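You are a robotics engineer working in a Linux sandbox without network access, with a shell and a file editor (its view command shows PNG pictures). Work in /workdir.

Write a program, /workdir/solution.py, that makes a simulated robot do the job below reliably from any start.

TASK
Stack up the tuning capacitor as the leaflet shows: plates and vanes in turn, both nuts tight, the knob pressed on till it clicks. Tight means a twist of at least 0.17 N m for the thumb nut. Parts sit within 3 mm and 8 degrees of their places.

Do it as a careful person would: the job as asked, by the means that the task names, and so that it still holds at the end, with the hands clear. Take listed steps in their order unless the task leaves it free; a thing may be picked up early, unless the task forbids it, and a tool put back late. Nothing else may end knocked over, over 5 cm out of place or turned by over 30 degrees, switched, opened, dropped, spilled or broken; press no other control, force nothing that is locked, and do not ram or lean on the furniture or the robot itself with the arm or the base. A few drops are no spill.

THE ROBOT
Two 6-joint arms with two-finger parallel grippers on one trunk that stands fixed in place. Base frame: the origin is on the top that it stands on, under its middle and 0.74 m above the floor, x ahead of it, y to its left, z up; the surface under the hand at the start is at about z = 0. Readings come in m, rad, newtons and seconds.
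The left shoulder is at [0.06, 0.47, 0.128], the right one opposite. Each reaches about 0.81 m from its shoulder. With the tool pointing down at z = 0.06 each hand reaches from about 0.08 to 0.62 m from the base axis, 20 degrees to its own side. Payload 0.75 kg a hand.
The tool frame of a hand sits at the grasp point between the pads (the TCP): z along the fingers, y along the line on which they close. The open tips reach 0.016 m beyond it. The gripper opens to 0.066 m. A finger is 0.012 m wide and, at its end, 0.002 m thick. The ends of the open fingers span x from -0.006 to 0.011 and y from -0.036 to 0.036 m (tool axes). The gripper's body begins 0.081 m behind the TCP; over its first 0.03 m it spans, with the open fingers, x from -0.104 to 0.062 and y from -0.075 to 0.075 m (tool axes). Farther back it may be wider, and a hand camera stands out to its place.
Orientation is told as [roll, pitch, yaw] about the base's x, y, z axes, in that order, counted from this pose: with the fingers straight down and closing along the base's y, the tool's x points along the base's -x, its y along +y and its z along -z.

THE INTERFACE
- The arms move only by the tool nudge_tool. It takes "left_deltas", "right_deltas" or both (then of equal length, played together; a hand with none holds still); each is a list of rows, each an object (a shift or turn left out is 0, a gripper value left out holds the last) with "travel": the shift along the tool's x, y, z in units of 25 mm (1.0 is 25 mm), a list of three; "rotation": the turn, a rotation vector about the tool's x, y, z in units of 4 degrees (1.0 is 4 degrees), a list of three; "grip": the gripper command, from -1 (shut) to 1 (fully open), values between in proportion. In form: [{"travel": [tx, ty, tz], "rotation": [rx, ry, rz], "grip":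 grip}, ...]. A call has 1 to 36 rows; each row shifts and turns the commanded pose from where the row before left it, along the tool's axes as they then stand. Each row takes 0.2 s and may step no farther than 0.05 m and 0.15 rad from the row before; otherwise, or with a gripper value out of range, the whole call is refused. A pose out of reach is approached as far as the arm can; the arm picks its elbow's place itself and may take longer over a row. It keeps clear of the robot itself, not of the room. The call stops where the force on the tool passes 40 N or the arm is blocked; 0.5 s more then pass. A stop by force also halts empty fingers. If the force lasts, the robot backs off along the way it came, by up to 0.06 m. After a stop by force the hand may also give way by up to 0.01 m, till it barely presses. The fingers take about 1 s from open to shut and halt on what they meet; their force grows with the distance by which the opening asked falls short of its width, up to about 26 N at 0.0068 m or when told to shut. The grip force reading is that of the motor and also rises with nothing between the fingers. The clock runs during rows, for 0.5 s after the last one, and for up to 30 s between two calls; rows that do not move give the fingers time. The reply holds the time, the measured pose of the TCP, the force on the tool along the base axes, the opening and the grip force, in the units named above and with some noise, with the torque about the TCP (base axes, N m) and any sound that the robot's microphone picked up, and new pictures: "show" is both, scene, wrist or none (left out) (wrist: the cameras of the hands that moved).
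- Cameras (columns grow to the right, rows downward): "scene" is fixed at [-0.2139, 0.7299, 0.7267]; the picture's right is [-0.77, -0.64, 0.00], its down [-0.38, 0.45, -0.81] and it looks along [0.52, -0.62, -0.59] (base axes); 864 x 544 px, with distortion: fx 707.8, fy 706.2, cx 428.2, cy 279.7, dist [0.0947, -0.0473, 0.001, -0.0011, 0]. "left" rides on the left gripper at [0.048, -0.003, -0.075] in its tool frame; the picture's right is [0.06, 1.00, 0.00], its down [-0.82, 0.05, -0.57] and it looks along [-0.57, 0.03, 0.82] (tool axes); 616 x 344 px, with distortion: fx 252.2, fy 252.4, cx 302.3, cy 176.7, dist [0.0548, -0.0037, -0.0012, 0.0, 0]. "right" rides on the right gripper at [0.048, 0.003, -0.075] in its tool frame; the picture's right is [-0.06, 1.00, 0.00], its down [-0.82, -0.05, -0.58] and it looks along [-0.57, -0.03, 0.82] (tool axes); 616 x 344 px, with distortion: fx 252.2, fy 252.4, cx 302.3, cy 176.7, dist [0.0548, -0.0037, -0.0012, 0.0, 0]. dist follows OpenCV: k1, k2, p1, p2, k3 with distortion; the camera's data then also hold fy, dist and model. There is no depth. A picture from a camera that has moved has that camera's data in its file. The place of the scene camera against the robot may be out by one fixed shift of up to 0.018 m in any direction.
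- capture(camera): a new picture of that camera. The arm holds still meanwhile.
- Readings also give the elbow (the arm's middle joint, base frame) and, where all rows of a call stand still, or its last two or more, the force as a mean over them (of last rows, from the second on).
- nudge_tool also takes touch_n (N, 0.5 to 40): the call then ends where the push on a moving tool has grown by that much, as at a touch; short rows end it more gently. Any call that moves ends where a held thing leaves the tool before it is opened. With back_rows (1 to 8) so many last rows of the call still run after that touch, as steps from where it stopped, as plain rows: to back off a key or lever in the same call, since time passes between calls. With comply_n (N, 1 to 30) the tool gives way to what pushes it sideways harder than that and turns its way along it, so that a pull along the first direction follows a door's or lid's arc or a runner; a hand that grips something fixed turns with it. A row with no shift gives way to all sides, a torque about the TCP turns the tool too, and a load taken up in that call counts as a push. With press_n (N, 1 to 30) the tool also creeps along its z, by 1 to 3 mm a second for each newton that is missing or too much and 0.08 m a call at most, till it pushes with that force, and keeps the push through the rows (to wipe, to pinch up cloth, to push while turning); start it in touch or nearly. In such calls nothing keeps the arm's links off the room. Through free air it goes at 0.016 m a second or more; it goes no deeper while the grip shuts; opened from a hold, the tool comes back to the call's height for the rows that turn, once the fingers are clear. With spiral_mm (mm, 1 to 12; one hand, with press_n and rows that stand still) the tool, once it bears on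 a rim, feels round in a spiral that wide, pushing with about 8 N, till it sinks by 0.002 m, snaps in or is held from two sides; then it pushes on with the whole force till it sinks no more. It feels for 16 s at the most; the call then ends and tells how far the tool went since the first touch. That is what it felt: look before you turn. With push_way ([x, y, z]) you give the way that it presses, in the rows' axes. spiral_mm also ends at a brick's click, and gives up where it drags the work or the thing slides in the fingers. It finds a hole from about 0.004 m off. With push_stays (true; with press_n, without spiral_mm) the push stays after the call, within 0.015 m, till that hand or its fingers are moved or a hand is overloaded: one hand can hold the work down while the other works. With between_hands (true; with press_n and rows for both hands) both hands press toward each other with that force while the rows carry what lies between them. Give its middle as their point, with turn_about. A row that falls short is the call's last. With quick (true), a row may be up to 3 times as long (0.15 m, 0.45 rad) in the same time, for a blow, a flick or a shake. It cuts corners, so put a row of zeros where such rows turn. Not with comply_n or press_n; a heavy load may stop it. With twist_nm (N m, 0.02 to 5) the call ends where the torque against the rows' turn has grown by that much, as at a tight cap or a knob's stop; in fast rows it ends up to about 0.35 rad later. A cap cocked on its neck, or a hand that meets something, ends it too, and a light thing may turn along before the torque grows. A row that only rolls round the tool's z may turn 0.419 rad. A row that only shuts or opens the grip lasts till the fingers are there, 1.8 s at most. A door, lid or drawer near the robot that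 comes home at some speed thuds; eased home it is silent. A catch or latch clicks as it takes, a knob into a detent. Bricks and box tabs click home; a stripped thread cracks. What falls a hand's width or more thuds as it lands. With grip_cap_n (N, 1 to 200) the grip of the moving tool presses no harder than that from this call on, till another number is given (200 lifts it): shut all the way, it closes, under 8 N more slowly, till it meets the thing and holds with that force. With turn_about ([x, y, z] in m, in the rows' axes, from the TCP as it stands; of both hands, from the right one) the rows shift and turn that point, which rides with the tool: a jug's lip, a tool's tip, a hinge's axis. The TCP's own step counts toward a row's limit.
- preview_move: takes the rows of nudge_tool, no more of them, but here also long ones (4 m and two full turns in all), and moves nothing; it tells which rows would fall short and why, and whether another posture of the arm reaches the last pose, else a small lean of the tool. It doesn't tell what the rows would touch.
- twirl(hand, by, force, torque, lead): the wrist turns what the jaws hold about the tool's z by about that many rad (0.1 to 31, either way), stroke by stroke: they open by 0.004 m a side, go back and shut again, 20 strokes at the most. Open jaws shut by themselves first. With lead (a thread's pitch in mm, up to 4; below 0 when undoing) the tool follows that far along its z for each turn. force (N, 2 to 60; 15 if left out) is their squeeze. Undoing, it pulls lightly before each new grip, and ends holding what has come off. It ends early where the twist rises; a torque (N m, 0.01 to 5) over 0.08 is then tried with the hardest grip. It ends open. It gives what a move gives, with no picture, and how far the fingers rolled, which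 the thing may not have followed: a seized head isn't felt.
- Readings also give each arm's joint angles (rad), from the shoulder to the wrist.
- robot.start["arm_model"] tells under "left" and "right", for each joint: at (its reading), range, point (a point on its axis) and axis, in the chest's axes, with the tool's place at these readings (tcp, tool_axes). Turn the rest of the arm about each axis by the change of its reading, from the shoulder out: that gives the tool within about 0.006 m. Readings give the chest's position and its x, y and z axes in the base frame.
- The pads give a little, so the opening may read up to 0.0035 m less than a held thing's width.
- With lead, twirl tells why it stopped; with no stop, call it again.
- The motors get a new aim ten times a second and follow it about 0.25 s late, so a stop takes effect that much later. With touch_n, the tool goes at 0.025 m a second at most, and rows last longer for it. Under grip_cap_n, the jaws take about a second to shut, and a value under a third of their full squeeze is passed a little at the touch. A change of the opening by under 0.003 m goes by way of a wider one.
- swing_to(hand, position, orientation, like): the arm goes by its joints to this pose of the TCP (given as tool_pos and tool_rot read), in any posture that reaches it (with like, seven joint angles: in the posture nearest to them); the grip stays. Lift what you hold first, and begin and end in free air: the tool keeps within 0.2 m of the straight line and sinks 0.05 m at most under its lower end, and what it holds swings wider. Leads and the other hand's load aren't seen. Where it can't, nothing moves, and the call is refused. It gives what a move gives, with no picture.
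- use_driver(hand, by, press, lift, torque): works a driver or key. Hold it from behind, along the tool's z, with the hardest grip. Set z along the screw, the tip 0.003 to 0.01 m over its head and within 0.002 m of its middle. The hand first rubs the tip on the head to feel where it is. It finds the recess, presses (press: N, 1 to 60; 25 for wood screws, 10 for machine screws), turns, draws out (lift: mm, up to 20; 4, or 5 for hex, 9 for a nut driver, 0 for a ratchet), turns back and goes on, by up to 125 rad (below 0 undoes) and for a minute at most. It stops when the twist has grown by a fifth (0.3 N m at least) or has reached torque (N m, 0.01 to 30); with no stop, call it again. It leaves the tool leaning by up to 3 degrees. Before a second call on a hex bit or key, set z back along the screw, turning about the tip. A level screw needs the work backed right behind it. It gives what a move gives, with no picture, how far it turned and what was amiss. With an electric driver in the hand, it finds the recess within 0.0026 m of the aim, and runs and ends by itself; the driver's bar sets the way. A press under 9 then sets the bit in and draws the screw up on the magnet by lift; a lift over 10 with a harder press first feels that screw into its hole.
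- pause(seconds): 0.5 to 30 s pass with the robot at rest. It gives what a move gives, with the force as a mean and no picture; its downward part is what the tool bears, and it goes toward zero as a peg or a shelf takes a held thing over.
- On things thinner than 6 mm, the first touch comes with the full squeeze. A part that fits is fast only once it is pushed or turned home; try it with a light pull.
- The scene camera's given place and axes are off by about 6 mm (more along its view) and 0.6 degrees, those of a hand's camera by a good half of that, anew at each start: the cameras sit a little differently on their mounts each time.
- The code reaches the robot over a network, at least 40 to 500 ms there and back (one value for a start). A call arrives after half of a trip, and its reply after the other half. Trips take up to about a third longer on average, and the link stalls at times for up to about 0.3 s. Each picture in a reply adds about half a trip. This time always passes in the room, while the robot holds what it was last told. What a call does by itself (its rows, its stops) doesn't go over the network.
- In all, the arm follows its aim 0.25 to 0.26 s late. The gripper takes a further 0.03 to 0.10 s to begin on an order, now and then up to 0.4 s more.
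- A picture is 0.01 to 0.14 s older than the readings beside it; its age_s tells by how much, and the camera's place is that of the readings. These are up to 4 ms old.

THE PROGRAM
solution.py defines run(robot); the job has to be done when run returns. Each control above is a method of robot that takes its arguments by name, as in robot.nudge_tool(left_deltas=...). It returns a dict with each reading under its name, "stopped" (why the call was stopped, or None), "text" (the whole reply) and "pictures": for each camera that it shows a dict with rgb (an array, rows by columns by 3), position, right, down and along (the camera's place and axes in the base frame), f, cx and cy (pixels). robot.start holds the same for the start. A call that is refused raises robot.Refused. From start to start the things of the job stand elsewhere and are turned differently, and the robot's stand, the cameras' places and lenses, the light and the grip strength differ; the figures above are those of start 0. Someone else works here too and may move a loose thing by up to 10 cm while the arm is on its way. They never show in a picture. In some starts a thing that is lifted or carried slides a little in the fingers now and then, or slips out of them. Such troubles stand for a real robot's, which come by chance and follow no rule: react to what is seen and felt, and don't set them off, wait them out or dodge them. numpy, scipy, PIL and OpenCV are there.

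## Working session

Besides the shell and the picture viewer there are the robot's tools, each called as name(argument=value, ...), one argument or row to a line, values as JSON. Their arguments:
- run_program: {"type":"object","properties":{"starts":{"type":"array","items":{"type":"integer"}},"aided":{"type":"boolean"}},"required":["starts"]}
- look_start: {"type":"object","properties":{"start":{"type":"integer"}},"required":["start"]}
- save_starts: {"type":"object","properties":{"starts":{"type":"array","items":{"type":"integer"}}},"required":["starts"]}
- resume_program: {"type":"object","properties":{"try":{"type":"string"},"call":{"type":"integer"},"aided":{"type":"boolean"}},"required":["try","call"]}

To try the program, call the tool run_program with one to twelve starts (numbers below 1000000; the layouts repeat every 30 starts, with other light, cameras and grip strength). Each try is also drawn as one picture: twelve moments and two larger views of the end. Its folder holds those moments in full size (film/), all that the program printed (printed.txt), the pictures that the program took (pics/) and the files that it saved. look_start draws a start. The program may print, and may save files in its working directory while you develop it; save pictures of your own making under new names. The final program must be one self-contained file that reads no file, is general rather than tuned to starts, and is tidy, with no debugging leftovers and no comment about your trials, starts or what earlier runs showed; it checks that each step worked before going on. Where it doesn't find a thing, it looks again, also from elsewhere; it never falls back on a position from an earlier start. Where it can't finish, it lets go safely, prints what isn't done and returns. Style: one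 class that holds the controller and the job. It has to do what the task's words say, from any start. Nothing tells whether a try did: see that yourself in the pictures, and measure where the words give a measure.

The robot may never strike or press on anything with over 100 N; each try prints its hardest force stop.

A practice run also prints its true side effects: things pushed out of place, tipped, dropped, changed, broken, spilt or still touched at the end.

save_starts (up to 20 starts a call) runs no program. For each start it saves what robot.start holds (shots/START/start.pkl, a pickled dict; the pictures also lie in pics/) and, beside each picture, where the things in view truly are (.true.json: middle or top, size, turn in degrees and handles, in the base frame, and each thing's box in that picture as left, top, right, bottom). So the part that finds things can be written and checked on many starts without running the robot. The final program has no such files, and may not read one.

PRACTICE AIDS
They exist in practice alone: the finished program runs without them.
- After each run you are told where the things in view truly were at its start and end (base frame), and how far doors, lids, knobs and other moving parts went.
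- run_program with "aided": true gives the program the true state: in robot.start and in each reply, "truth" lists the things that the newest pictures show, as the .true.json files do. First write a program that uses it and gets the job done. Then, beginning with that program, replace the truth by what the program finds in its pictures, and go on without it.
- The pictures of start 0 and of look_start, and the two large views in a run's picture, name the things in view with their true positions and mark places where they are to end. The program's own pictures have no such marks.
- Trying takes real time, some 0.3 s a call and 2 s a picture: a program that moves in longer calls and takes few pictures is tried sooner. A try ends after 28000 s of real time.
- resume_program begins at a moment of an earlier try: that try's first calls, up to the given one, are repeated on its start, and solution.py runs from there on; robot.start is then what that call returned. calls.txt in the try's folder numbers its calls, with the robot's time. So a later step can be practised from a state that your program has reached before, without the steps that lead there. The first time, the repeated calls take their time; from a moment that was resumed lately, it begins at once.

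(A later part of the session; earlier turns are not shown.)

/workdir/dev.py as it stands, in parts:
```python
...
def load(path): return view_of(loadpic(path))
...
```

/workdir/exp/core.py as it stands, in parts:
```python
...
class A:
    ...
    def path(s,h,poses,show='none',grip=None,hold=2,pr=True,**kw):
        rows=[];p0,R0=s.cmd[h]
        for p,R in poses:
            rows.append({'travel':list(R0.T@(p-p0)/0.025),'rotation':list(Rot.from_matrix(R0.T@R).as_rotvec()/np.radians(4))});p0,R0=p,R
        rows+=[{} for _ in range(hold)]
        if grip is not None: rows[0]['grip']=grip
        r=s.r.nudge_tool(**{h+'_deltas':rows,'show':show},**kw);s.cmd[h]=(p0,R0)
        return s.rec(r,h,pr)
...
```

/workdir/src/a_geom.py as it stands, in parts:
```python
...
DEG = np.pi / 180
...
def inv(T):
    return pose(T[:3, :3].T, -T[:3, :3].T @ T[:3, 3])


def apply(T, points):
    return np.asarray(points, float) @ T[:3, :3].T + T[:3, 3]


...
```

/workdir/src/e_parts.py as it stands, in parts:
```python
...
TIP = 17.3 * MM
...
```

View /workdir/tmp/m1.png

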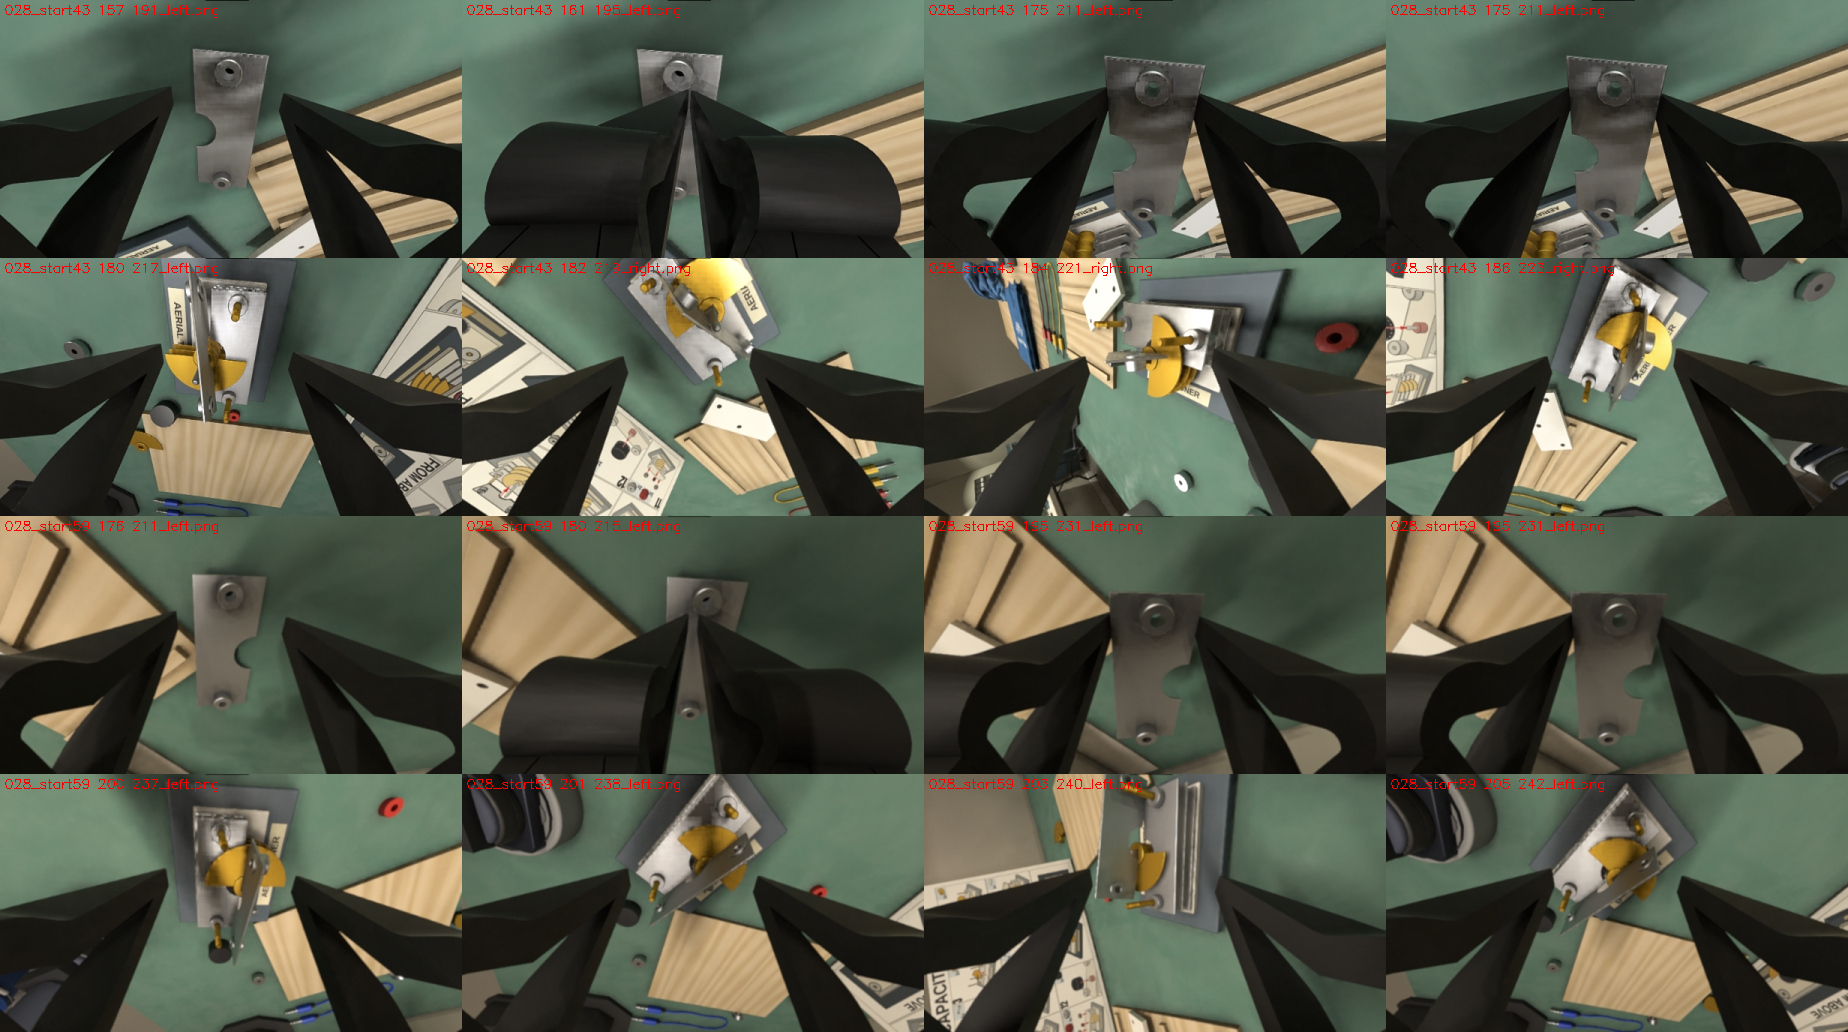

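```bash
cd /workdir; cat > tmp/t26.py <<'E'
exec(open('tmp/v.py').read())
rows=[]
for run in sys.argv[1:]:
    if not os.path.exists('runs/'+run+'/log.pkl'): continue
    L=pickle.load(open('runs/'+run+'/log.pkl','rb'))
    for h in('left','right'):
        cur=None
        for i,r in enumerate(L):
            l=r.get('state',{}).get('load',{}).get(h)
            if l and cur is None: cur=dict(i=i,t=r['t'],kind=l[0],Ts=[],slip=None,w=L[i-1].get(h+'_grip_width'),f=L[i-1].get(h+'_grasp_force'))
            if l:
                if not cur['Ts'] or np.abs(cur['Ts'][-1]-l[1]).max()>1e-9: cur['Ts'].append(l[1])
                if r.get('stopped') and ('left the tool' in r['stopped'] or r.get(h+'_grip_width',1)<0.008): cur['slip']=round(r['t']-cur['t'],1)
            if not l and cur is not None:
                cur['run']=run;cur['dur']=r.get('t',0)-cur['t'];rows.append(cur);cur=None
def depths(T,kind):
    z={'plate':.0037,'end plate':.004,'vane':.0093}.get(kind,.007);w={'plate':.0443,'end plate':.054,'vane':.052}.get(kind,.025)
    n=T[:3,2];p=apply(T,(0,0,z))
    return [round((TIP-(n@p-n[0]*.003-n[1]*s*w/2)/n[2])*1e3,1) for s in(-1,1)],round(np.arcsin(n[1])/DEG,1),round(np.arcsin(n[0])/DEG,1)
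for kind in('plate','end plate','vane'):
    R=[r for r in rows if r['kind']==kind and (kind!='plate' or r['w']>.03)]
    print(kind,len(R),'slips',sum(r['slip'] is not None for r in R))
    for r in R:
        d=[depths(T,kind) for T in r['Ts'][:3]]
        if r['slip'] is not None or (kind=='plate' and (min(min(x[0]) for x in d)<2.2 or abs(d[-1][1])>3.5)): print('  ',r['run'],r['i'],'SLIP' if r['slip'] is not None else 'ok',r['slip'],round(r['f']),d)
    print('  ok depth percentiles',np.percentile([min(depths(r['Ts'][min(1,len(r['Ts'])-1)],kind)[0]) for r in R if r['slip'] is None],[0,5,25,50,75,100]))
print([(r['run'],r['kind'],r['slip']) for r in rows if r['slip'] is not None and r['kind'] not in('plate','end plate','vane')])
E
python3 tmp/t26.py $(ls runs | grep -E '^02[35678]_')
```

```text
plate 159 slips 13
   023_start0 57 ok None 26 [([np.float64(3.7), np.float64(3.7)], np.float64(-0.0), np.float64(0.0)), ([np.float64(2.2), np.float64(2.0)], np.float64(0.2), np.float64(-0.4)), ([np.float64(1.9), np.float64(1.6)], np.float64(0.3), np.float64(-0.2))]
   023_start0 93 ok None 26 [([np.float64(3.7), np.float64(3.7)], np.float64(-0.0), np.float64(0.0)), ([np.float64(2.3), np.float64(2.6)], np.float64(-0.3), np.float64(-1.4)), ([np.float64(1.8), np.float64(1.9)], np.float64(-0.1), np.float64(-1.0))]
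   023_start0 170 ok None 26 [([np.float64(3.7), np.float64(3.7)], np.float64(-0.0), np.float64(8.0)), ([np.float64(2.7), np.float64(1.4)], np.float64(1.6), np.float64(8.1)), ([np.float64(3.3), np.float64(2.6)], np.float64(0.9), np.float64(7.6))]
   023_start0 128 SLIP 22.9 26 [([np.float64(6.6), np.float64(0.8)], np.float64(7.5), np.float64(-0.0)), ([np.float64(6.2), np.float64(1.1)], np.float64(6.6), np.float64(0.4)), ([np.float64(7.1), np.float64(1.5)], np.float64(7.2), np.float64(0.0))]
   023_start18 75 ok None 33 [([np.float64(3.7), np.float64(3.7)], np.float64(-0.0), np.float64(-0.0)), ([np.float64(1.3), np.float64(1.3)], np.float64(-0.0), np.float64(0.8)), ([np.float64(2.6), np.float64(2.2)], np.float64(0.5), np.float64(0.3))]
   023_start18 142 SLIP 6.7 32 [([np.float64(3.7), np.float64(3.7)], np.float64(-0.0), np.float64(0.0))]
   023_start18 162 ok None 33 [([np.float64(3.7), np.float64(3.7)], np.float64(-0.0), np.float64(-0.0)), ([np.float64(1.5), np.float64(1.7)], np.float64(-0.2), np.float64(0.7)), ([np.float64(2.1), np.float64(2.7)], np.float64(-0.8), np.float64(0.2))]
   023_start22 37 ok None 33 [([np.float64(3.7), np.float64(3.7)], np.float64(0.0), np.float64(-0.0)), ([np.float64(3.3), np.float64(3.1)], np.float64(0.2), np.float64(-0.1)), ([np.float64(1.7), np.float64(1.1)], np.float64(0.7), np.float64(0.8))]
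   025_start11 63 ok None 30 [([np.float64(5.5), np.float64(1.9)], np.float64(4.8), np.float64(-0.0)), ([np.float64(9.1), np.float64(5.3)], np.float64(4.9), np.float64(0.3)), ([np.float64(10.4), np.float64(6.9)], np.float64(4.5), np.float64(-0.3))]
   025_start18 70 ok None 33 [([np.float64(3.7), np.float64(3.7)], np.float64(-0.0), np.float64(0.0)), ([np.float64(1.5), np.float64(1.3)], np.float64(0.3), np.float64(0.6)), ([np.float64(2.7), np.float64(2.1)], np.float64(0.8), np.float64(0.1))]
   025_start18 223 SLIP 6.7 33 [([np.float64(3.7), np.float64(3.7)], np.float64(-0.0), np.float64(0.0))]
   025_start19 205 ok None 30 [([np.float64(3.7), np.float64(3.7)], np.float64(-0.0), np.float64(0.0)), ([np.float64(2.5), np.float64(1.7)], np.float64(1.0), np.float64(0.6)), ([np.float64(4.1), np.float64(3.5)], np.float64(0.7), np.float64(-0.5))]
   025_start22 37 ok None 33 [([np.float64(3.7), np.float64(3.7)], np.float64(0.0), np.float64(-0.0)), ([np.float64(2.9), np.float64(2.5)], np.float64(0.5), np.float64(0.2)), ([np.float64(1.7), np.float64(0.6)], np.float64(1.4), np.float64(1.0))]
   025_start28 91 ok None 19 [([np.float64(3.7), np.float64(3.7)], np.float64(0.0), np.float64(-0.0)), ([np.float64(2.2), np.float64(2.0)], np.float64(0.3), np.float64(0.7)), ([np.float64(3.0), np.float64(3.1)], np.float64(-0.1), np.float64(0.4))]
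   025_start28 131 ok None 20 [([np.float64(3.7), np.float64(3.7)], np.float64(0.0), np.float64(-0.0)), ([np.float64(1.1), np.float64(1.5)], np.float64(-0.5), np.float64(-0.5)), ([np.float64(1.9), np.float64(1.6)], np.float64(0.3), np.float64(-0.6))]
   025_start28 53 ok None 20 [([np.float64(3.7), np.float64(3.7)], np.float64(-0.0), np.float64(0.0)), ([np.float64(3.6), np.float64(3.4)], np.float64(0.3), np.float64(0.0)), ([np.float64(2.1), np.float64(1.7)], np.float64(0.5), np.float64(0.8))]
   025_start3 54 ok None 33 [([np.float64(3.7), np.float64(3.7)], np.float64(0.0), np.float64(0.0)), ([np.float64(2.0), np.float64(2.7)], np.float64(-0.9), np.float64(-0.9)), ([np.float64(2.0), np.float64(3.0)], np.float64(-1.3), np.float64(-1.0))]
   025_start3 133 ok None 33 [([np.float64(2.3), np.float64(5.1)], np.float64(-3.6), np.float64(-0.0)), ([np.float64(2.2), np.float64(5.5)], np.float64(-4.2), np.float64(-0.3)), ([np.float64(1.6), np.float64(5.1)], np.float64(-4.5), np.float64(-0.2))]
   025_start3 169 SLIP 0.0 33 [([np.float64(3.7), np.float64(3.7)], np.float64(0.0), np.float64(0.0))]
   025_start3 185 ok None 33 [([np.float64(2.3), np.float64(5.1)], np.float64(-3.6), np.float64(8.0)), ([np.float64(0.7), np.float64(3.9)], np.float64(-4.1), np.float64(8.5)), ([np.float64(1.8), np.float64(4.5)], np.float64(-3.5), np.float64(8.1))]
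   025_start7 72 ok None 33 [([np.float64(3.7), np.float64(3.7)], np.float64(0.0), np.float64(0.0)), ([np.float64(0.8), np.float64(1.4)], np.float64(-0.9), np.float64(1.0)), ([np.float64(1.9), np.float64(2.4)], np.float64(-0.6), np.float64(-3.8))]
   025_start7 109 ok None 32 [([np.float64(3.7), np.float64(3.7)], np.float64(-0.0), np.float64(0.0)), ([np.float64(1.6), np.float64(2.4)], np.float64(-1.0), np.float64(0.4)), ([np.float64(2.6), np.float64(2.2)], np.float64(0.5), np.float64(0.3))]
   026_start11 63 ok None 30 [([np.float64(5.6), np.float64(1.8)], np.float64(5.0), np.float64(-0.0)), ([np.float64(8.4), np.float64(4.8)], np.float64(4.7), np.float64(0.4)), ([np.float64(9.8), np.float64(6.4)], np.float64(4.4), np.float64(-0.3))]
   026_start11 121 ok None 30 [([np.float64(3.7), np.float64(3.7)], np.float64(-0.0), np.float64(-0.0)), ([np.float64(1.5), np.float64(1.6)], np.float64(-0.1), np.float64(-0.1)), ([np.float64(1.9), np.float64(1.4)], np.float64(0.6), np.float64(-4.5))]
   026_start14 56 SLIP 2.6 29 [([np.float64(3.7), np.float64(3.7)], np.float64(-0.0), np.float64(0.0)), ([np.float64(2.7), np.float64(3.2)], np.float64(-0.6), np.float64(0.3))]
   026_start18 71 ok None 33 [([np.float64(3.7), np.float64(3.7)], np.float64(-0.0), np.float64(0.0)), ([np.float64(1.7), np.float64(1.3)], np.float64(0.6), np.float64(0.5)), ([np.float64(2.6), np.float64(2.3)], np.float64(0.5), np.float64(0.0))]
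   026_start20 72 ok None 24 [([np.float64(3.7), np.float64(3.7)], np.float64(0.0), np.float64(-0.0)), ([np.float64(2.6), np.float64(2.0)], np.float64(0.8), np.float64(6.3)), ([np.float64(3.2), np.float64(1.9)], np.float64(1.8), np.float64(6.4))]
   026_start23 167 ok None 33 [([np.float64(5.8), np.float64(1.6)], np.float64(5.3), np.float64(-0.0)), ([np.float64(5.6), np.float64(1.9)], np.float64(4.8), np.float64(-0.0)), ([np.float64(5.2), np.float64(1.6)], np.float64(4.7), np.float64(0.1))]
   026_start28 124 ok None 20 [([np.float64(3.7), np.float64(3.7)], np.float64(-0.0), np.float64(-0.0)), ([np.float64(-0.7), np.float64(-1.5)], np.float64(1.0), np.float64(-10.3))]
   026_start28 201 ok None 20 [([np.float64(3.7), np.float64(3.7)], np.float64(0.0), np.float64(-0.0)), ([np.float64(3.0), np.float64(2.1)], np.float64(1.1), np.float64(1.0)), ([np.float64(3.3), np.float64(2.7)], np.float64(0.8), np.float64(0.8))]
   027_start10 105 SLIP 0.0 33 [([np.float64(0.7), np.float64(4.6)], np.float64(-5.0), np.float64(-0.0))]
   027_start10 124 ok None 33 [([np.float64(0.9), np.float64(0.9)], np.float64(-0.0), np.float64(0.0)), ([np.float64(1.9), np.float64(1.2)], np.float64(0.9), np.float64(-1.5)), ([np.float64(0.2), np.float64(1.1)], np.float64(-1.1), np.float64(0.2))]
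   027_start10 240 ok None 33 [([np.float64(0.6), np.float64(4.5)], np.float64(-5.0), np.float64(-0.0)), ([np.float64(0.6), np.float64(4.0)], np.float64(-4.3), np.float64(0.6)), ([np.float64(2.5), np.float64(5.9)], np.float64(-4.4), np.float64(-0.2))]
   027_start2 114 ok None 22 [([np.float64(-0.4), np.float64(-0.4)], np.float64(0.0), np.float64(0.0)), ([np.float64(-0.0), np.float64(-0.5)], np.float64(0.6), np.float64(-1.9))]
   027_start2 197 ok None 22 [([np.float64(-6.2), np.float64(-6.2)], np.float64(0.0), np.float64(0.0)), ([np.float64(-6.7), np.float64(-5.4)], np.float64(-1.6), np.float64(0.6))]
   027_start2 228 ok None 22 [([np.float64(-6.4), np.float64(-6.4)], np.float64(-0.0), np.float64(-8.0)), ([np.float64(-4.3), np.float64(-4.4)], np.float64(0.1), np.float64(-28.0))]
   027_start6 109 ok None 32 [([np.float64(0.3), np.float64(0.3)], np.float64(0.0), np.float64(-0.0)), ([np.float64(2.1), np.float64(2.2)], np.float64(-0.2), np.float64(-1.6)), ([np.float64(1.5), np.float64(1.3)], np.float64(0.2), np.float64(-1.6))]
   027_start6 183 ok None 33 [([np.float64(8.0), np.float64(-0.6)], np.float64(11.0), np.float64(0.0))]
   027_start6 197 SLIP 0.0 33 [([np.float64(7.5), np.float64(-0.1)], np.float64(9.7), np.float64(0.0))]
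   027_start6 212 ok None 32 [([np.float64(5.0), np.float64(1.4)], np.float64(4.7), np.float64(0.0)), ([np.float64(3.8), np.float64(0.8)], np.float64(3.9), np.float64(0.0)), ([np.float64(4.2), np.float64(0.6)], np.float64(4.6), np.float64(0.3))]
   027_start8 53 ok None 33 [([np.float64(1.7), np.float64(1.7)], np.float64(-0.0), np.float64(0.0)), ([np.float64(3.2), np.float64(1.5)], np.float64(2.1), np.float64(-0.3)), ([np.float64(3.6), np.float64(3.1)], np.float64(0.7), np.float64(-0.9))]
   027_start8 178 ok None 33 [([np.float64(2.4), np.float64(2.4)], np.float64(0.0), np.float64(-8.0)), ([np.float64(2.1), np.float64(2.3)], np.float64(-0.2), np.float64(-8.1)), ([np.float64(3.6), np.float64(3.4)], np.float64(0.2), np.float64(-8.6))]
   028_start42 175 SLIP 0.0 33 [([np.float64(1.3), np.float64(6.1)], np.float64(-6.1), np.float64(-0.0))]
   028_start43 127 ok None 33 [([np.float64(1.0), np.float64(1.0)], np.float64(-0.0), np.float64(-0.0)), ([np.float64(2.2), np.float64(1.7)], np.float64(0.6), np.float64(-0.4)), ([np.float64(2.8), np.float64(3.0)], np.float64(-0.2), np.float64(-0.8))]
   028_start43 161 SLIP 0.0 34 [([np.float64(0.1), np.float64(6.0)], np.float64(-7.5), np.float64(-0.0))]
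   028_start43 175 SLIP 3.9 32 [([np.float64(0.9), np.float64(5.6)], np.float64(-6.0), np.float64(-0.0)), ([np.float64(1.2), np.float64(5.7)], np.float64(-5.8), np.float64(-0.4))]
   028_start46 109 ok None 33 [([np.float64(1.5), np.float64(1.5)], np.float64(-0.0), np.float64(-0.0)), ([np.float64(0.6), np.float64(1.4)], np.float64(-0.9), np.float64(0.6)), ([np.float64(2.5), np.float64(3.2)], np.float64(-1.0), np.float64(-0.3))]
   028_start46 146 ok None 33 [([np.float64(0.5), np.float64(6.9)], np.float64(-8.1), np.float64(-0.0)), ([np.float64(4.4), np.float64(10.7)], np.float64(-8.2), np.float64(0.7)), ([np.float64(5.4), np.float64(11.9)], np.float64(-8.4), np.float64(0.2))]
   028_start46 191 ok None 33 [([np.float64(2.7), np.float64(2.7)], np.float64(-0.0), np.float64(-0.0)), ([np.float64(2.1), np.float64(3.1)], np.float64(-1.3), np.float64(0.5)), ([np.float64(3.6), np.float64(4.3)], np.float64(-0.9), np.float64(-0.2))]
   028_start47 45 ok None 21 [([np.float64(3.7), np.float64(3.7)], np.float64(-0.0), np.float64(0.0)), ([np.float64(2.0), np.float64(4.8)], np.float64(-3.6), np.float64(1.4)), ([np.float64(0.7), np.float64(4.0)], np.float64(-4.3), np.float64(1.9))]
   028_start47 90 ok None 21 [([np.float64(2.5), np.float64(2.5)], np.float64(-0.0), np.float64(-0.0)), ([np.float64(2.1), np.float64(2.3)], np.float64(-0.3), np.float64(-0.3)), ([np.float64(3.4), np.float64(3.5)], np.float64(-0.0), np.float64(-1.0))]
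   028_start51 73 ok None 32 [([np.float64(2.1), np.float64(2.1)], np.float64(-0.0), np.float64(-0.0)), ([np.float64(2.7), np.float64(3.1)], np.float64(-0.5), np.float64(-0.2)), ([np.float64(4.0), np.float64(3.9)], np.float64(0.1), np.float64(-0.6))]
   028_start51 200 ok None 32 [([np.float64(5.3), np.float64(2.1)], np.float64(4.0), np.float64(-0.0)), ([np.float64(7.1), np.float64(4.0)], np.float64(4.0), np.float64(-0.5)), ([np.float64(7.5), np.float64(4.3)], np.float64(4.1), np.float64(-0.7))]
   028_start56 95 ok None 24 [([np.float64(3.6), np.float64(3.6)], np.float64(-0.0), np.float64(-8.0)), ([np.float64(6.3), np.float64(2.1)], np.float64(5.3), np.float64(-7.8)), ([np.float64(6.6), np.float64(2.4)], np.float64(5.3), np.float64(-7.9))]
   028_start56 172 ok None 24 [([np.float64(-0.1), np.float64(-0.1)], np.float64(-0.0), np.float64(8.0)), ([np.float64(0.6), np.float64(-0.0)], np.float64(0.8), np.float64(7.7))]
   028_start59 59 ok None 26 [([np.float64(3.7), np.float64(3.7)], np.float64(0.0), np.float64(0.0)), ([np.float64(3.5), np.float64(5.5)], np.float64(-2.6), np.float64(0.5)), ([np.float64(2.0), np.float64(4.6)], np.float64(-3.4), np.float64(1.0))]
   028_start59 94 ok None 25 [([np.float64(1.9), np.float64(1.9)], np.float64(0.0), np.float64(-0.0)), ([np.float64(3.4), np.float64(2.9)], np.float64(0.6), np.float64(-0.4)), ([np.float64(2.9), np.float64(2.7)], np.float64(0.3), np.float64(-0.5))]
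   028_start59 134 SLIP 0.0 26 [([np.float64(7.6), np.float64(-0.2)], np.float64(10.0), np.float64(-0.0))]
   028_start59 180 SLIP 0.0 26 [([np.float64(6.8), np.float64(0.6)], np.float64(7.9), np.float64(-0.0))]
   028_start59 195 SLIP 5.0 26 [([np.float64(5.8), np.float64(0.9)], np.float64(6.4), np.float64(-0.0)), ([np.float64(6.4), np.float64(1.8)], np.float64(5.9), np.float64(0.2))]
  ok depth percentiles [-6.7    0.625  2.2    3.     4.075  7.8  ]
end plate 36 slips 1
   028_start47 221 SLIP 12.7 21 [([np.float64(3.9), np.float64(3.9)], np.float64(-0.0), np.float64(0.0)), ([np.float64(3.8), np.float64(1.7)], np.float64(2.2), np.float64(11.8)), ([np.float64(6.8), np.float64(3.4)], np.float64(3.5), np.float64(17.6))]
  ok depth percentiles [0.   1.14 3.05 3.5  5.05 7.5 ]
vane 143 slips 1
   028_start51 90 SLIP 4.2 33 [([np.float64(5.8), np.float64(5.8)], np.float64(0.0), np.float64(-0.0)), ([np.float64(8.2), np.float64(8.2)], np.float64(-0.0), np.float64(-0.2))]
  ok depth percentiles [0.6   4.015 6.4   7.2   7.9   9.   ]
[]
```

```bash
cd /workdir; f(){ awk -v a=$2 -v b=$3 '$1>=a && $1<=b' runs/$1/trace.txt | grep -v " locate \| found [^p]\| load " | sed -e 's/; the commanded pose.*//; s/\(SEAT.*\) (.*/\1/' | cut -c1-120; echo; }; f 028_start51 410 440 | head -32;  f 028_start51 513 573; f 028_start46 410 424
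```

```text
410 1192s below (0.75 255 [-0.8 1.9 -0.9 4.4 3.5 -15.9])
410 1192s SEAT thumb nut 0.83 78 [0.2 -0.1 -1.5 4.7 28.9 -0.0] -0.41
410 1192s TRUTH ((red col [300.0 2.0 83.0] -66.00 0) (thumb n [336.0 43.0 85.0] 29.00 0))
410 1192s ===== 11 thumb nut 0
410 1192s grasp right 10 0.0100 0.21 0.30
412 1200s grasp right 4 0.0300 0.94 1.18
413 1208s grasp right 4 0.0500 0.33 1.98
417 1216s settle 2 [-0.2 0.8 1.1]
418 1218s at grasp [0.0127 -0.0507 0.5170] [2.0 -0.7 -0.9 1.5 -0.8 1.5] (0.50 0.30 0.60)
419 1220s shut 0.0235 0.0248
422 1230s below (0.80 165 [-1.5 1.6 0.5 6.7 7.0 -18.6])
429 1247s settle 7 [0.4163 0.5505 0.2300]
429 1247s over [0.1 -1.2 6.3]
430 1249s plunged [1.6 0.3 -0.5] 0.0037 (-2.00 -3.30 8.10)
432 1253s below (0.79 167 [-1.7 1.7 0.8 7.0 6.5 -18.1])
439 1270s settle 7 [0.3775 0.1682 -0.6159]
439 1270s over [-0.1 -0.9 5.4]
440 1272s plunged [0.5 1.5 -1.0] 0.0036 (-2.50 -5.00 7.30)

513 1443s below (0.67 80 [-1.4 1.8 0.8 8.0 8.3 -18.0])
513 1443s SEAT thumb nut 0.79 72 [-0.7 0.2 2.6 -4.6 -25.6 0.1] -0.31
513 1443s TRUTH ((thumb n [315.0 -51.0 85.0] 124.00 0) (thumb n [336.0 43.0 85.0] 37.00 0))
513 1443s ===== 12 knob 0
513 1443s grasp right 7 0.83 1.10 31.55
514 1447s grasp right 7 0.57 0.65 21.91
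517 1454s settle 1 [0.0235 -0.1506 0.0963]
518 1456s at grasp [0.7 0.7 -1.8] [0.3 -0.7 -1.3 -0.6 -2.5 -2.5] (-0.10 -3.20 12.20)
519 1458s shut 0.0370 0.0374
522 1466s below (0.80 93 [-1.9 2.3 1.1 7.8 10.8 -16.0])
523 1469s settle 1 [0.4 0.3 1.2]
523 1469s over [0.7 -0.5 7.2]
524 1472s plunged [-1.1 0.9 -0.8] 0.0036 (-2.70 -6.20 8.80)
526 1476s below (0.84 99 [-1.8 2.0 1.1 4.8 4.0 -15.8])
533 1492s settle 7 [-0.4724 0.1582 -0.6134]
533 1492s over [0.4 0.4 5.4]
534 1495s plunged [0.7 1.3 -0.9] 0.0040 (-1.30 -3.70 10.90)
536 1499s below (0.86 94 [-1.7 2.2 1.1 6.8 -0.1 -15.3])
537 1501s settle 1 [-0.0693 0.0911 -0.4286]
537 1501s over [-0.5 -0.3 5.6]
538 1504s plunged [-1.8 0.5 -0.9] 0.0895 (0.0000 -0.80 11.00)
540 1507s below (0.80 84 [-1.3 2.1 0.8 6.2 0.2 -16.4])
548 1526s settle 8 [0.1092 -0.7725 0.9858]
548 1526s over [0.4 -0.8 7.0]
549 1529s plunged [1.0 -0.8 -9.4] 0.0040 (2.00 2.00 3.30)
550 1530s lowered -0.0020 [1.4 -1.2 0.3] (3.40 6.50 3.30)
555 1538s below (0.80 150 [-1.5 1.9 0.7 4.9 4.1 -13.8])
555 1538s SEAT knob 0.60 64 [-0.5 -0.0 0.9 -0.2 -3.4 -0.0] -0.10
558 1555s below (0.89 201 [-1.4 3.0 0.4 12.2 6.7 -19.3])
558 1555s SEAT knob 0.71 55 [-0.0 0.4 -0.5 -6.6 -15.0 -0.0] -0.0372
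558 1555s below (0.72 231 [-1.8 2.2 -0.0 7.4 4.7 -15.9])
558 1555s SEAT knob 0.59 66 [-0.3 0.1 1.0 4.8 -5.6 -0.0] 0.0038
562 1571s SOUND heard snap
565 1576s below (0.78 133 [-2.0 2.3 1.1 8.1 9.8 -16.1])
565 1576s SEAT knob 0.43 60 [-0.2 -0.1 2.7 -2.3 0.5 0.0] -0.16
568 1592s below (0.91 196 [-1.0 2.9 0.6 9.4 4.4 -20.8])
568 1592s SEAT knob 0.72 56 [-0.1 0.4 -0.1 -6.2 -14.3 -0.0] -0.0340
568 1592s below (0.72 234 [-1.5 1.7 -0.3 3.6 4.9 -16.3])
568 1592s SEAT knob 0.60 66 [-0.4 0.1 1.4 -15.3 -4.9 -0.0] 0.0056
568 1592s TRUTH ((thumb n [336.0 43.0 85.0] 37.00 0) (fluted  [300.0 1.0 100.0] -11.00 0))
573 1605s real time 3362.05 cpu 145.76 pictures 185

412 1118s settle 6 [-0.1986 -0.1204 -0.6835]
412 1118s over [-0.2 0.2 5.3]
413 1121s SOUND heard snap
413 1121s plunged [-1.2 0.8 -11.3] 0.0079 (1.40 0.20 0.50)
414 1122s lowered -0.0020 [-1.1 0.7 1.6] (4.40 7.40 3.90)
417 1127s below (0.80 91 [0.6 1.4 -0.2 7.2 -1.8 6.2])
417 1127s SEAT knob 0.53 56 [-0.0 0.5 1.0 -23.9 1.9 0.1] -0.0839
419 1137s below (0.87 114 [0.6 1.0 -0.5 3.7 -1.3 5.4])
419 1137s SEAT knob 0.71 55 [0.0 0.5 1.2 -25.6 -10.3 0.0] -0.0372
419 1137s below (0.76 229 [0.0 2.0 -0.2 2.3 0.2 7.8])
419 1137s SEAT knob 0.61 66 [0.0 0.0 0.6 -14.4 7.3 -0.0] 0.0370
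419 1137s TRUTH ((thumb n [275.0 -49.0 85.0] -74.00 0) (fluted  [307.0 -5.0 100.0] 83.00 0))
424 1148s real time 2401.94 cpu 121.82 pictures 136
```

```bash
cd /workdir; cat >> tmp/t26.py <<'E'
print()
for r in rows:
    if r['kind']=='end plate':
        print(r['run'],r['i'],'SLIP' if r['slip'] else '',round(r['f']),'x',round(apply(inv(r['Ts'][0]),(0,0,0))[0]*1e3),'com',round(r['Ts'][0][0,3]*1e3),' '.join(f"{min(d[0]):.1f}/{d[2]:.0f}" for d in (depths(T,'end plate') for T in r['Ts'][:5])),round(r['dur']))
E
python3 tmp/t26.py $(ls runs | grep -E '^02[35678]_') | sed -n '/^$/,$p'; awk '$1>=216 && $1<=226' runs/028_start47/trace.txt | grep -v locate | cut -c1-130
```

```text
023_start0 217  26 x 26 com -26 4.0/0 3.2/0 3.3/0 3.2/9 3.5/9 73
023_start0 257  26 x 26 com -26 4.0/0 3.2/0 3.2/-0 2.9/6 3.4/6 74
023_start22 199  33 x -26 com -26 1.6/0 1.0/-30 8
023_start22 211  33 x -26 com -26 4.0/0 3.1/-0 3.0/-0 3.0/-0 36
023_start27 262  33 x 26 com -26 4.0/-0 5.4/-0 5.5/-0 5.4/1 20
025_start11 257  30 x -26 com -26 4.0/-0 2.9/-0 3.2/-0 3.0/-0 16
025_start15 270  31 x -26 com -26 4.0/0 3.9/0 3.8/0 4.1/0 19
025_start18 300  33 x -26 com -26 4.0/-0 5.8/-0 5.6/-0 5.7/-0 24
025_start19 245  30 x -26 com -26 4.0/0 4.8/0 5.0/0 5.1/0 16
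025_start22 190  33 x -26 com -26 1.4/-0 8
025_start22 202  33 x -26 com -26 4.0/0 2.9/-0 3.0/-0 3.1/-0 23
025_start3 233  33 x -26 com -26 4.0/0 3.6/-0 3.5/-0 3.6/-0 15
025_start7 236  33 x -26 com -26 4.0/0 3.3/-0 3.4/-0 3.4/-0 19
026_start11 273  30 x -26 com -26 4.0/-0 5.7/0 5.5/0 5.7/0 25
026_start14 271  28 x -26 com -26 4.0/-0 4.9/1 4.7/-3 4.7/-3 15
026_start18 242  33 x -26 com -26 4.0/-0 4.8/-0 4.7/-0 4.7/-0 19
026_start23 219  33 x -26 com -26 4.0/-0 3.0/0 3.2/-0 3.2/-0 25
026_start24 238  28 x -26 com -26 4.0/0 3.5/0 3.7/0 4.2/12 4.1/12 30
026_start28 239  20 x -26 com -26 4.0/-0 3.6/0 3.4/1 3.6/0 29
026_start9 194  20 x 26 com -26 4.0/0 3.7/-0 3.8/-0 4.0/-0 28
027_start1 258  33 x -26 com 26 3.9/-0 3.2/-0 3.3/0 14
027_start1 307  33 x 26 com -26 4.0/-0 3.3/0 3.2/0 3.2/0 19
027_start10 276  34 x 26 com -26 4.0/-0 5.2/-0 5.2/-0 5.0/-0 18
027_start20 199  24 x -26 com -26 0.2/0 1.2/0 1.0/0 1.1/0 19
027_start4 230  33 x -26 com -26 4.0/-0 2.8/-0 2.7/-0 2.7/-0 18
027_start5 222  33 x -26 com -26 4.0/-0 5.9/-0 6.1/-0 6.1/8 6.6/13 40
027_start6 246  33 x -26 com -26 4.0/0 5.7/0 6.0/-0 6.2/-0 18
027_start8 210  32 x 26 com -26 3.7/0 4.1/-0 3.9/-0 3.8/-0 20
028_start42 224  33 x -26 com -26 4.0/0 7.3/-0 7.4/-0 7.6/21 28
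028_start42 244  33 x -26 com -26 3.1/0 3.4/0 3.5/-0 3.5/0 22
028_start46 229  33 x 26 com -26 4.0/-0 5.7/-0 5.4/-0 5.7/-0 17
028_start47 221 SLIP 21 x -36 com 36 3.9/0 1.7/12 3.4/18 15
028_start47 255  21 x -26 com -26 -1.6/0 0.0/0 0.1/0 0.1/2 18
028_start51 239  33 x -26 com -26 1.4/0 1.6/0 1.9/0 2.0/0 36
028_start55 223  28 x 26 com -26 3.4/0 3.1/-0 3.2/-0 3.0/0 20
028_start56 224  24 x 26 com -26 4.0/0 7.5/0 7.4/0 7.3/0 24
218 636s settle 2 [0.1018 0.2153 -0.1907]
219 638s at grasp [0.0929 -0.2366 0.0156] [0.8 0.4 -0.1 -1.6 0.1 0.5] (0.0000 -0.20 6.40)
220 640s shut 0.0532 0.0540
221 642s load (0.39 77 [-3.9 1.3 -6.7 36.5 206.2 -26.1])
223 646s load (0.46 78 [-1.1 -0.6 -0.5 22.8 101.2 62.3])
223 646s below (0.88 24 [-0.8 0.3 -0.0 -0.6 3.0 -2.3])
223 646s below (0.88 24 [-0.8 0.3 -0.0 -0.6 3.0 -2.3])
225 651s below (0.67 24 [8.4 -9.1 -1.1 -25.5 -30.0 -36.5])
225 651s below (0.61 25 [8.2 -8.3 -1.4 -28.4 -26.4 -9.9])
```

```bash
cd /workdir; sed -n 1,168p src/b_shape.py; cat src/h_find.py
```

```text
# ---------------------------------------------------------------- edge models (built in mm, asked in m)

def line(a, b, n):
    a, b = np.array(a, float), np.array(b, float)
    return a + ((np.arange(n) + 0.5) / n)[:, None] * (b - a), np.tile(unit(b - a), (n, 1))


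def arc(centre, radius, n, a0=0.0, a1=2 * np.pi):
    a = a0 + (a1 - a0) * (np.arange(n) + 0.5) / n
    return centre + radius * np.c_[np.cos(a), np.sin(a)], np.sign(a1 - a0) * np.c_[-np.sin(a), np.cos(a)]


def rectangle(x0, x1, y0, y1, n, m):
    return [line((x0, y0), (x1, y0), n), line((x1, y0), (x1, y1), m),
            line((x1, y1), (x0, y1), n), line((x0, y1), (x0, y0), m)]


def within(x0, x1, y0, y1):
    return lambda x, y: np.minimum(np.minimum(x - x0, x1 - x), np.minimum(y - y0, y1 - y))


def new_shape(is_round=False):
    """A body of slabs and upright rods; an edge row holds point, tangent, side normal and the face it bounds."""
    return Record(edges=np.zeros((0, 10)), slabs=[], rods=[], round=is_round)


def add_rim(shape, curves, z, facing=0):
    for points, tangents in curves:
        zero = np.zeros(len(points))
        rows = np.c_[points, zero + z, tangents, zero, tangents[:, 1], -tangents[:, 0], zero, zero + facing]
        shape.edges = np.vstack([shape.edges, rows])


def add_line(shape, a, b, n):
    shape.edges = np.vstack([shape.edges, np.hstack([*line(a, b, n), np.zeros((n, 4))])])


def add_slab(shape, curves, z0, z1, inside):
    add_rim(shape, curves, z1, 1)
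    add_rim(shape, curves, z0, -1)
    shape.slabs.append((z0, z1, inside))


def add_rod(shape, centre, radius, z0, z1, around, along):
    if around:
        add_rim(shape, [arc(centre, radius, around)], z1, 1)
        add_rim(shape, [arc(centre, radius, around)], z0, -1)
    shape.rods.append((*centre, radius, z0, z1, along))


def hides(shape, points, eye, margin=-0.05):
    """Which points the body covers from eye, when it is grown by margin (mm)."""
    p = points / MM
    d = eye / MM - p
    d[np.abs(d[:, 2]) < 1e-6, 2] = 1e-6
    hidden = np.zeros(len(p), bool)
    for z0, z1, inside in shape.slabs:
        for z in (z0 + 0.1, (z0 + z1) / 2, z1 - 0.1):
            t = (z - p[:, 2]) / d[:, 2]
            hidden |= (t > 0) & (t < 1) & (inside(p[:, 0] + t * d[:, 0], p[:, 1] + t * d[:, 1]) > -margin)
    for x, y, radius, z0, z1, _ in shape.rods:
        ta, tb = (z0 + 0.1 - p[:, 2]) / d[:, 2], (z1 - 0.1 - p[:, 2]) / d[:, 2]
        low, high = np.maximum(np.minimum(ta, tb), 0), np.minimum(np.maximum(ta, tb), 1)
        o = p[:, :2] - (x, y)
        t = np.clip(-(o * d[:, :2]).sum(1) / ((d[:, :2] ** 2).sum(1) + 1e-9), low, high)
        hidden |= (high > low) & (np.hypot(*(o + t[:, None] * d[:, :2]).T) < radius + margin)
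    return hidden


def outline(shape, eye):
    """Edge points, their tangents, and which of them can be seen from eye."""
    e = eye / MM
    to_eye = e - shape.edges[:, :3]
    facing = shape.edges[:, 9]
    seen = [((shape.edges[:, 6:9] * to_eye).sum(1) > 0) | (facing * to_eye[:, 2] > 0) | (facing == 0)]
    points, tangents = [shape.edges[:, :3]], [shape.edges[:, 3:6]]
    for x, y, radius, z0, z1, along in shape.rods:
        distance = max(np.hypot(e[0] - x, e[1] - y), 1e-6)
        for side in (-1, 1):
            a = np.arctan2(e[1] - y, e[0] - x) + side * np.arccos(min(1, radius / distance))
            foot = (x + radius * np.cos(a), y + radius * np.sin(a))
            p, t = line((*foot, z0), (*foot, z1), along)
            points.append(p)
            tangents.append(t)
            seen.append(np.full(along, distance > radius))
    points = np.vstack(points) * MM
    return points, np.vstack(tangents), np.concatenate(seen) & ~hides(shape, points, eye)


POST_X, POST_Y, SHAFT_Y = 48.0, 13.75, -12.21


def base_shape():
    shape = new_shape()
    slab, ceramic = (-78.36, 78.36, -60.78, 60.28), (-61.84, 61.84, -34.12, 37.57)
    add_slab(shape, rectangle(*slab, 40, 30), 10.3, 16.1, within(*slab))
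    add_slab(shape, rectangle(*ceramic, 40, 24), 16.1, 22.8, within(*ceramic))
    add_rim(shape, rectangle(-50.1, 50.1, -57.4, -41.1, 24, 6), 16.3)
    for side in (-1, 1):
        add_rod(shape, (side * POST_X, POST_Y), 2.82, 22.8, 90.2, 0, 20)
        add_rim(shape, [arc((side * POST_X, POST_Y), 2.82, 12)], 22.8, -1)
        add_rim(shape, [arc((side * POST_X, POST_Y), 2.1, 12)], 91.8)
    half = 3.93
    add_rod(shape, (0, SHAFT_Y), half, 22.8, 70, 0, 0)
    add_rod(shape, (0, SHAFT_Y), 2.89, 72, 100, 0, 12)
    add_rim(shape, rectangle(-half, half, SHAFT_Y - half, SHAFT_Y + half, 3, 3), 22.8, -1)
    for x in (-half, half):
        for y in (SHAFT_Y - half, SHAFT_Y + half):
            add_line(shape, (x, y, 26), (x, y, 66), 10)
    return shape


def plate_shape():
    """The notched plate; its origin lies midway between the feet of its two bosses."""
    shape = new_shape()
    front, back, radius, notch = -22.62, 21.72, 15.83, (0, -23.17)
    a = np.arcsin((front - notch[1]) / radius)
    x = radius * np.cos(a)
    curves = [line((-58, front), (-x, front), 16), arc(notch, radius, 20, np.pi - a, a),
              line((x, front), (58, front), 16), *rectangle(-58, 58, front, back, 40, 16)[1:]]
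    sheet = within(-58, 58, front, back)
    add_slab(shape, curves, 3.2, 4.3, lambda u, v: np.minimum(sheet(u, v), np.hypot(u, v - notch[1]) - radius))
    for side in (-1, 1):
        add_rod(shape, (side * POST_X, 0), 8, 4.3, 12, 24, 3)
        add_rim(shape, [arc((side * POST_X, 0), 3.34, 14)], 12)
    return shape


def vane_shape():
    shape = new_shape()
    curves = [arc((0, 0), 40, 50, -np.pi / 2, np.pi / 2), line((0, 40), (0, 11.9), 12), line((0, -11.9), (0, -40), 12)]
    add_slab(shape, curves, 8.6, 10, lambda u, v: np.minimum(u, 40 - np.hypot(u, v)))
    add_rod(shape, (0, 0), 11.9, 0, 12, 32, 3)
    add_rim(shape, rectangle(-4.39, 4.39, -4.39, 4.39, 4, 4), 12)
    return shape


def end_plate_shape():
    """The ceramic end plate; its origin lies midway under its two post holes."""
    shape = new_shape()
    body = (-60, 60, -40, 14)
    add_slab(shape, rectangle(*body, 40, 18), 0, 8, within(*body))
    for centre in ((-POST_X, 0), (POST_X, 0), (0, SHAFT_Y - POST_Y)):
        add_rim(shape, [arc(centre, 3.65, 12)], 8)
        add_rim(shape, [arc(centre, 3.65, 12)], 0)
    return shape


def round_shape(radius, low, high, bore):
    shape = new_shape(True)
    add_rod(shape, (0, 0), radius, low, high, 40, 4)
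    for z in (low, high) if bore else ():
        add_rim(shape, [arc((0, 0), bore, 14)], z)
    return shape


def nut_shape():
    """A knurled disc on a boss; its flank mirrors the mat, so its lower rim counts for less."""
    shape = new_shape(True)
    add_rod(shape, (0, 0), 12.1, 4, 13, 0, 3)
    add_rod(shape, (0, 0), 6.8, 0, 4, 0, 1)
    for radius, count, z, facing in ((12.1, 44, 13, 1), (12.1, 24, 4, -1), (6.8, 28, 0, -1), (3.33, 18, 13, 0), (3.33, 14, 0, 0)):
        add_rim(shape, [arc((0, 0), radius, count)], z, facing)
    return shape




# ---------------------------------------------------------------- finding things anywhere in a picture

FINE = 0.002


def from_above(view, z=0.012):
    """The picture redrawn on a square grid at height z, x along its rows; None if it shows no table."""
    shown = GRID[mat_at(view, GRID, 0.55) != 0]
    if len(shown) < 200:
        return None
    spans = [np.arange(low - 0.02, high + 0.02, FINE) for low, high in zip(shown.min(0)[:2], shown.max(0)[:2])]
    grid = np.stack(np.meshgrid(*spans, z, indexing='ij'), -1)[:, :, 0]
    pixels = project(view, apply(inv(view.T), grid)).astype(np.float32)
    smooth = cv2.GaussianBlur(view.image, (0, 0), 0.3 * FINE * view.f[0] / view.T[2, 3])
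    return Record(view=view, grid=grid, image=cv2.remap(smooth, pixels[..., 0], pixels[..., 1], cv2.INTER_LINEAR),
                  clear=(mat_at(view, grid, 0.55) != 0).astype(np.uint8), allowed=None, responses=None)


def colour_match(view, colours, kind):
    """Near 1 for colours that a kind can have; brightness, redness and yellowness are taken against the mat's."""
    red, green, blue = np.moveaxis(np.log(colours + 4) - view.mat_colour, -1, 0)
    traits = np.stack([green, red - green, green - blue], -1)
    low, high = np.transpose(kind.colour)
    excess = np.maximum(np.maximum(low - traits, traits - high), 0) / (0.15, 0.05, 0.05)
    return np.exp(-0.5 * (excess ** 2).sum(-1))


def silhouette(view, points):
    """The mask of the pixels that a convex body with these corners (base frame) covers."""
    mask, pixels = np.zeros_like(view.clear), project(view, apply(inv(view.T), points))
    if shows(view, pixels).any():
        cv2.fillConvexPoly(mask, cv2.convexHull(np.rint(np.clip(pixels, -2000, 2000)).astype(np.int32)), 1)
    return mask


def colour_merit(view, kind, T):
    """About 0 if a part at T (base frame) has its colour and that colour ends at its outline; else below."""
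    body = silhouette(view, apply(T, kind.points))
    distance = cv2.distanceTransform(1 - body, cv2.DIST_L2, 3)
    inside, around = (body > 0) & (view.clear > 0), (distance > 1.5) & (distance < 2.5 + np.sqrt(body.sum()) / 4) & (view.clear > 0)
    if not inside.any() or not around.any():
        return -1.0
    shares = [colour_match(view, view.image[where], kind).mean() for where in (inside, around)]
    return 0.6 * min(shares[0] - 0.6, 0.1) - (1.2 if kind is COLLAR else 0.5) * shares[1]


def peaks(scores, least, most):
    """The cells of the highest local maxima."""
    rows, columns = np.nonzero((scores >= cv2.dilate(scores, np.ones((11, 11)))) & (scores > least))
    order = np.argsort(-scores[rows, columns])[:most]
    return list(zip(rows[order], columns[order]))


def outline_match(above, kind):
    """For each cell: how well a level part with its middle there matches the edges, and at which turn."""
    edges = kind.shape.edges
    rims = edges[(edges[:, 9] >= 0) & (edges[:, 5] == 0) & (edges[:, 2] < 25)]
    rims = rims[::1 + len(rims) // 90]
    pad, (height, width) = int(kind.radius / FINE) + 2, above.clear.shape
    responses = np.pad(edge_responses(above), ((0, 0), (pad, pad), (pad, pad)), constant_values=0.15)
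    best, yaws = np.zeros((height, width), np.float32), np.zeros((height, width))
    for yaw in np.arange(72) * 5 * DEG:
        cells = np.rint((rims[:, :3] * MM - kind.middle) @ rot_z(yaw).T / FINE).astype(int) + pad
        normals = rims[:, 6:9] @ rot_z(yaw).T
        bins = np.rint(np.arctan2(normals[:, 0], normals[:, 1]) / np.pi * 8).astype(int) % 8
        scores = np.zeros_like(best)
        for index, (row, column, _) in zip(bins, cells):
            scores += responses[index, row:row + height, column:column + width]
        yaws[scores > best] = yaw
        best = np.maximum(best, scores)
    return best / len(rims), yaws


def open_at(above, point, radius):
    """Whether nearly all within radius of a point is open to be searched in this view from above."""
    near = np.linalg.norm(above.grid[..., :2] - point[:2], axis=-1) < radius
    return (above.allowed & near).sum() > 0.7 * np.pi * (radius / FINE) ** 2


def likely_places(above, kind, most):
    """Level poses in which a part may lie: flat kinds go by outline and colour, round ones by a spot of colour."""
    if not above.allowed.any():
        return []
    match = colour_match(above.view, above.image, kind).astype(np.float32)
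    if kind.round:
        size = kind.points[:, 0].max() / FINE
        scores = cv2.GaussianBlur(match * above.allowed, (0, 0), 0.5 * size) - cv2.GaussianBlur(match, (0, 0), 1.4 * size)
        yaws = np.zeros_like(scores)
    else:
        scores, yaws = outline_match(above, kind)
        scores *= 0.6 + 0.4 * np.minimum(1.5 * cv2.GaussianBlur(match * above.allowed, (0, 0), 5), 1)
    return [Record(view=above.view, T=flat(*above.grid[cell][:2], yaws[cell]) @ shift(*-kind.middle[:2]), merit=scores[cell])
            for cell in peaks(scores * above.allowed, 0.12 if kind.round else 0.25, most)]
```

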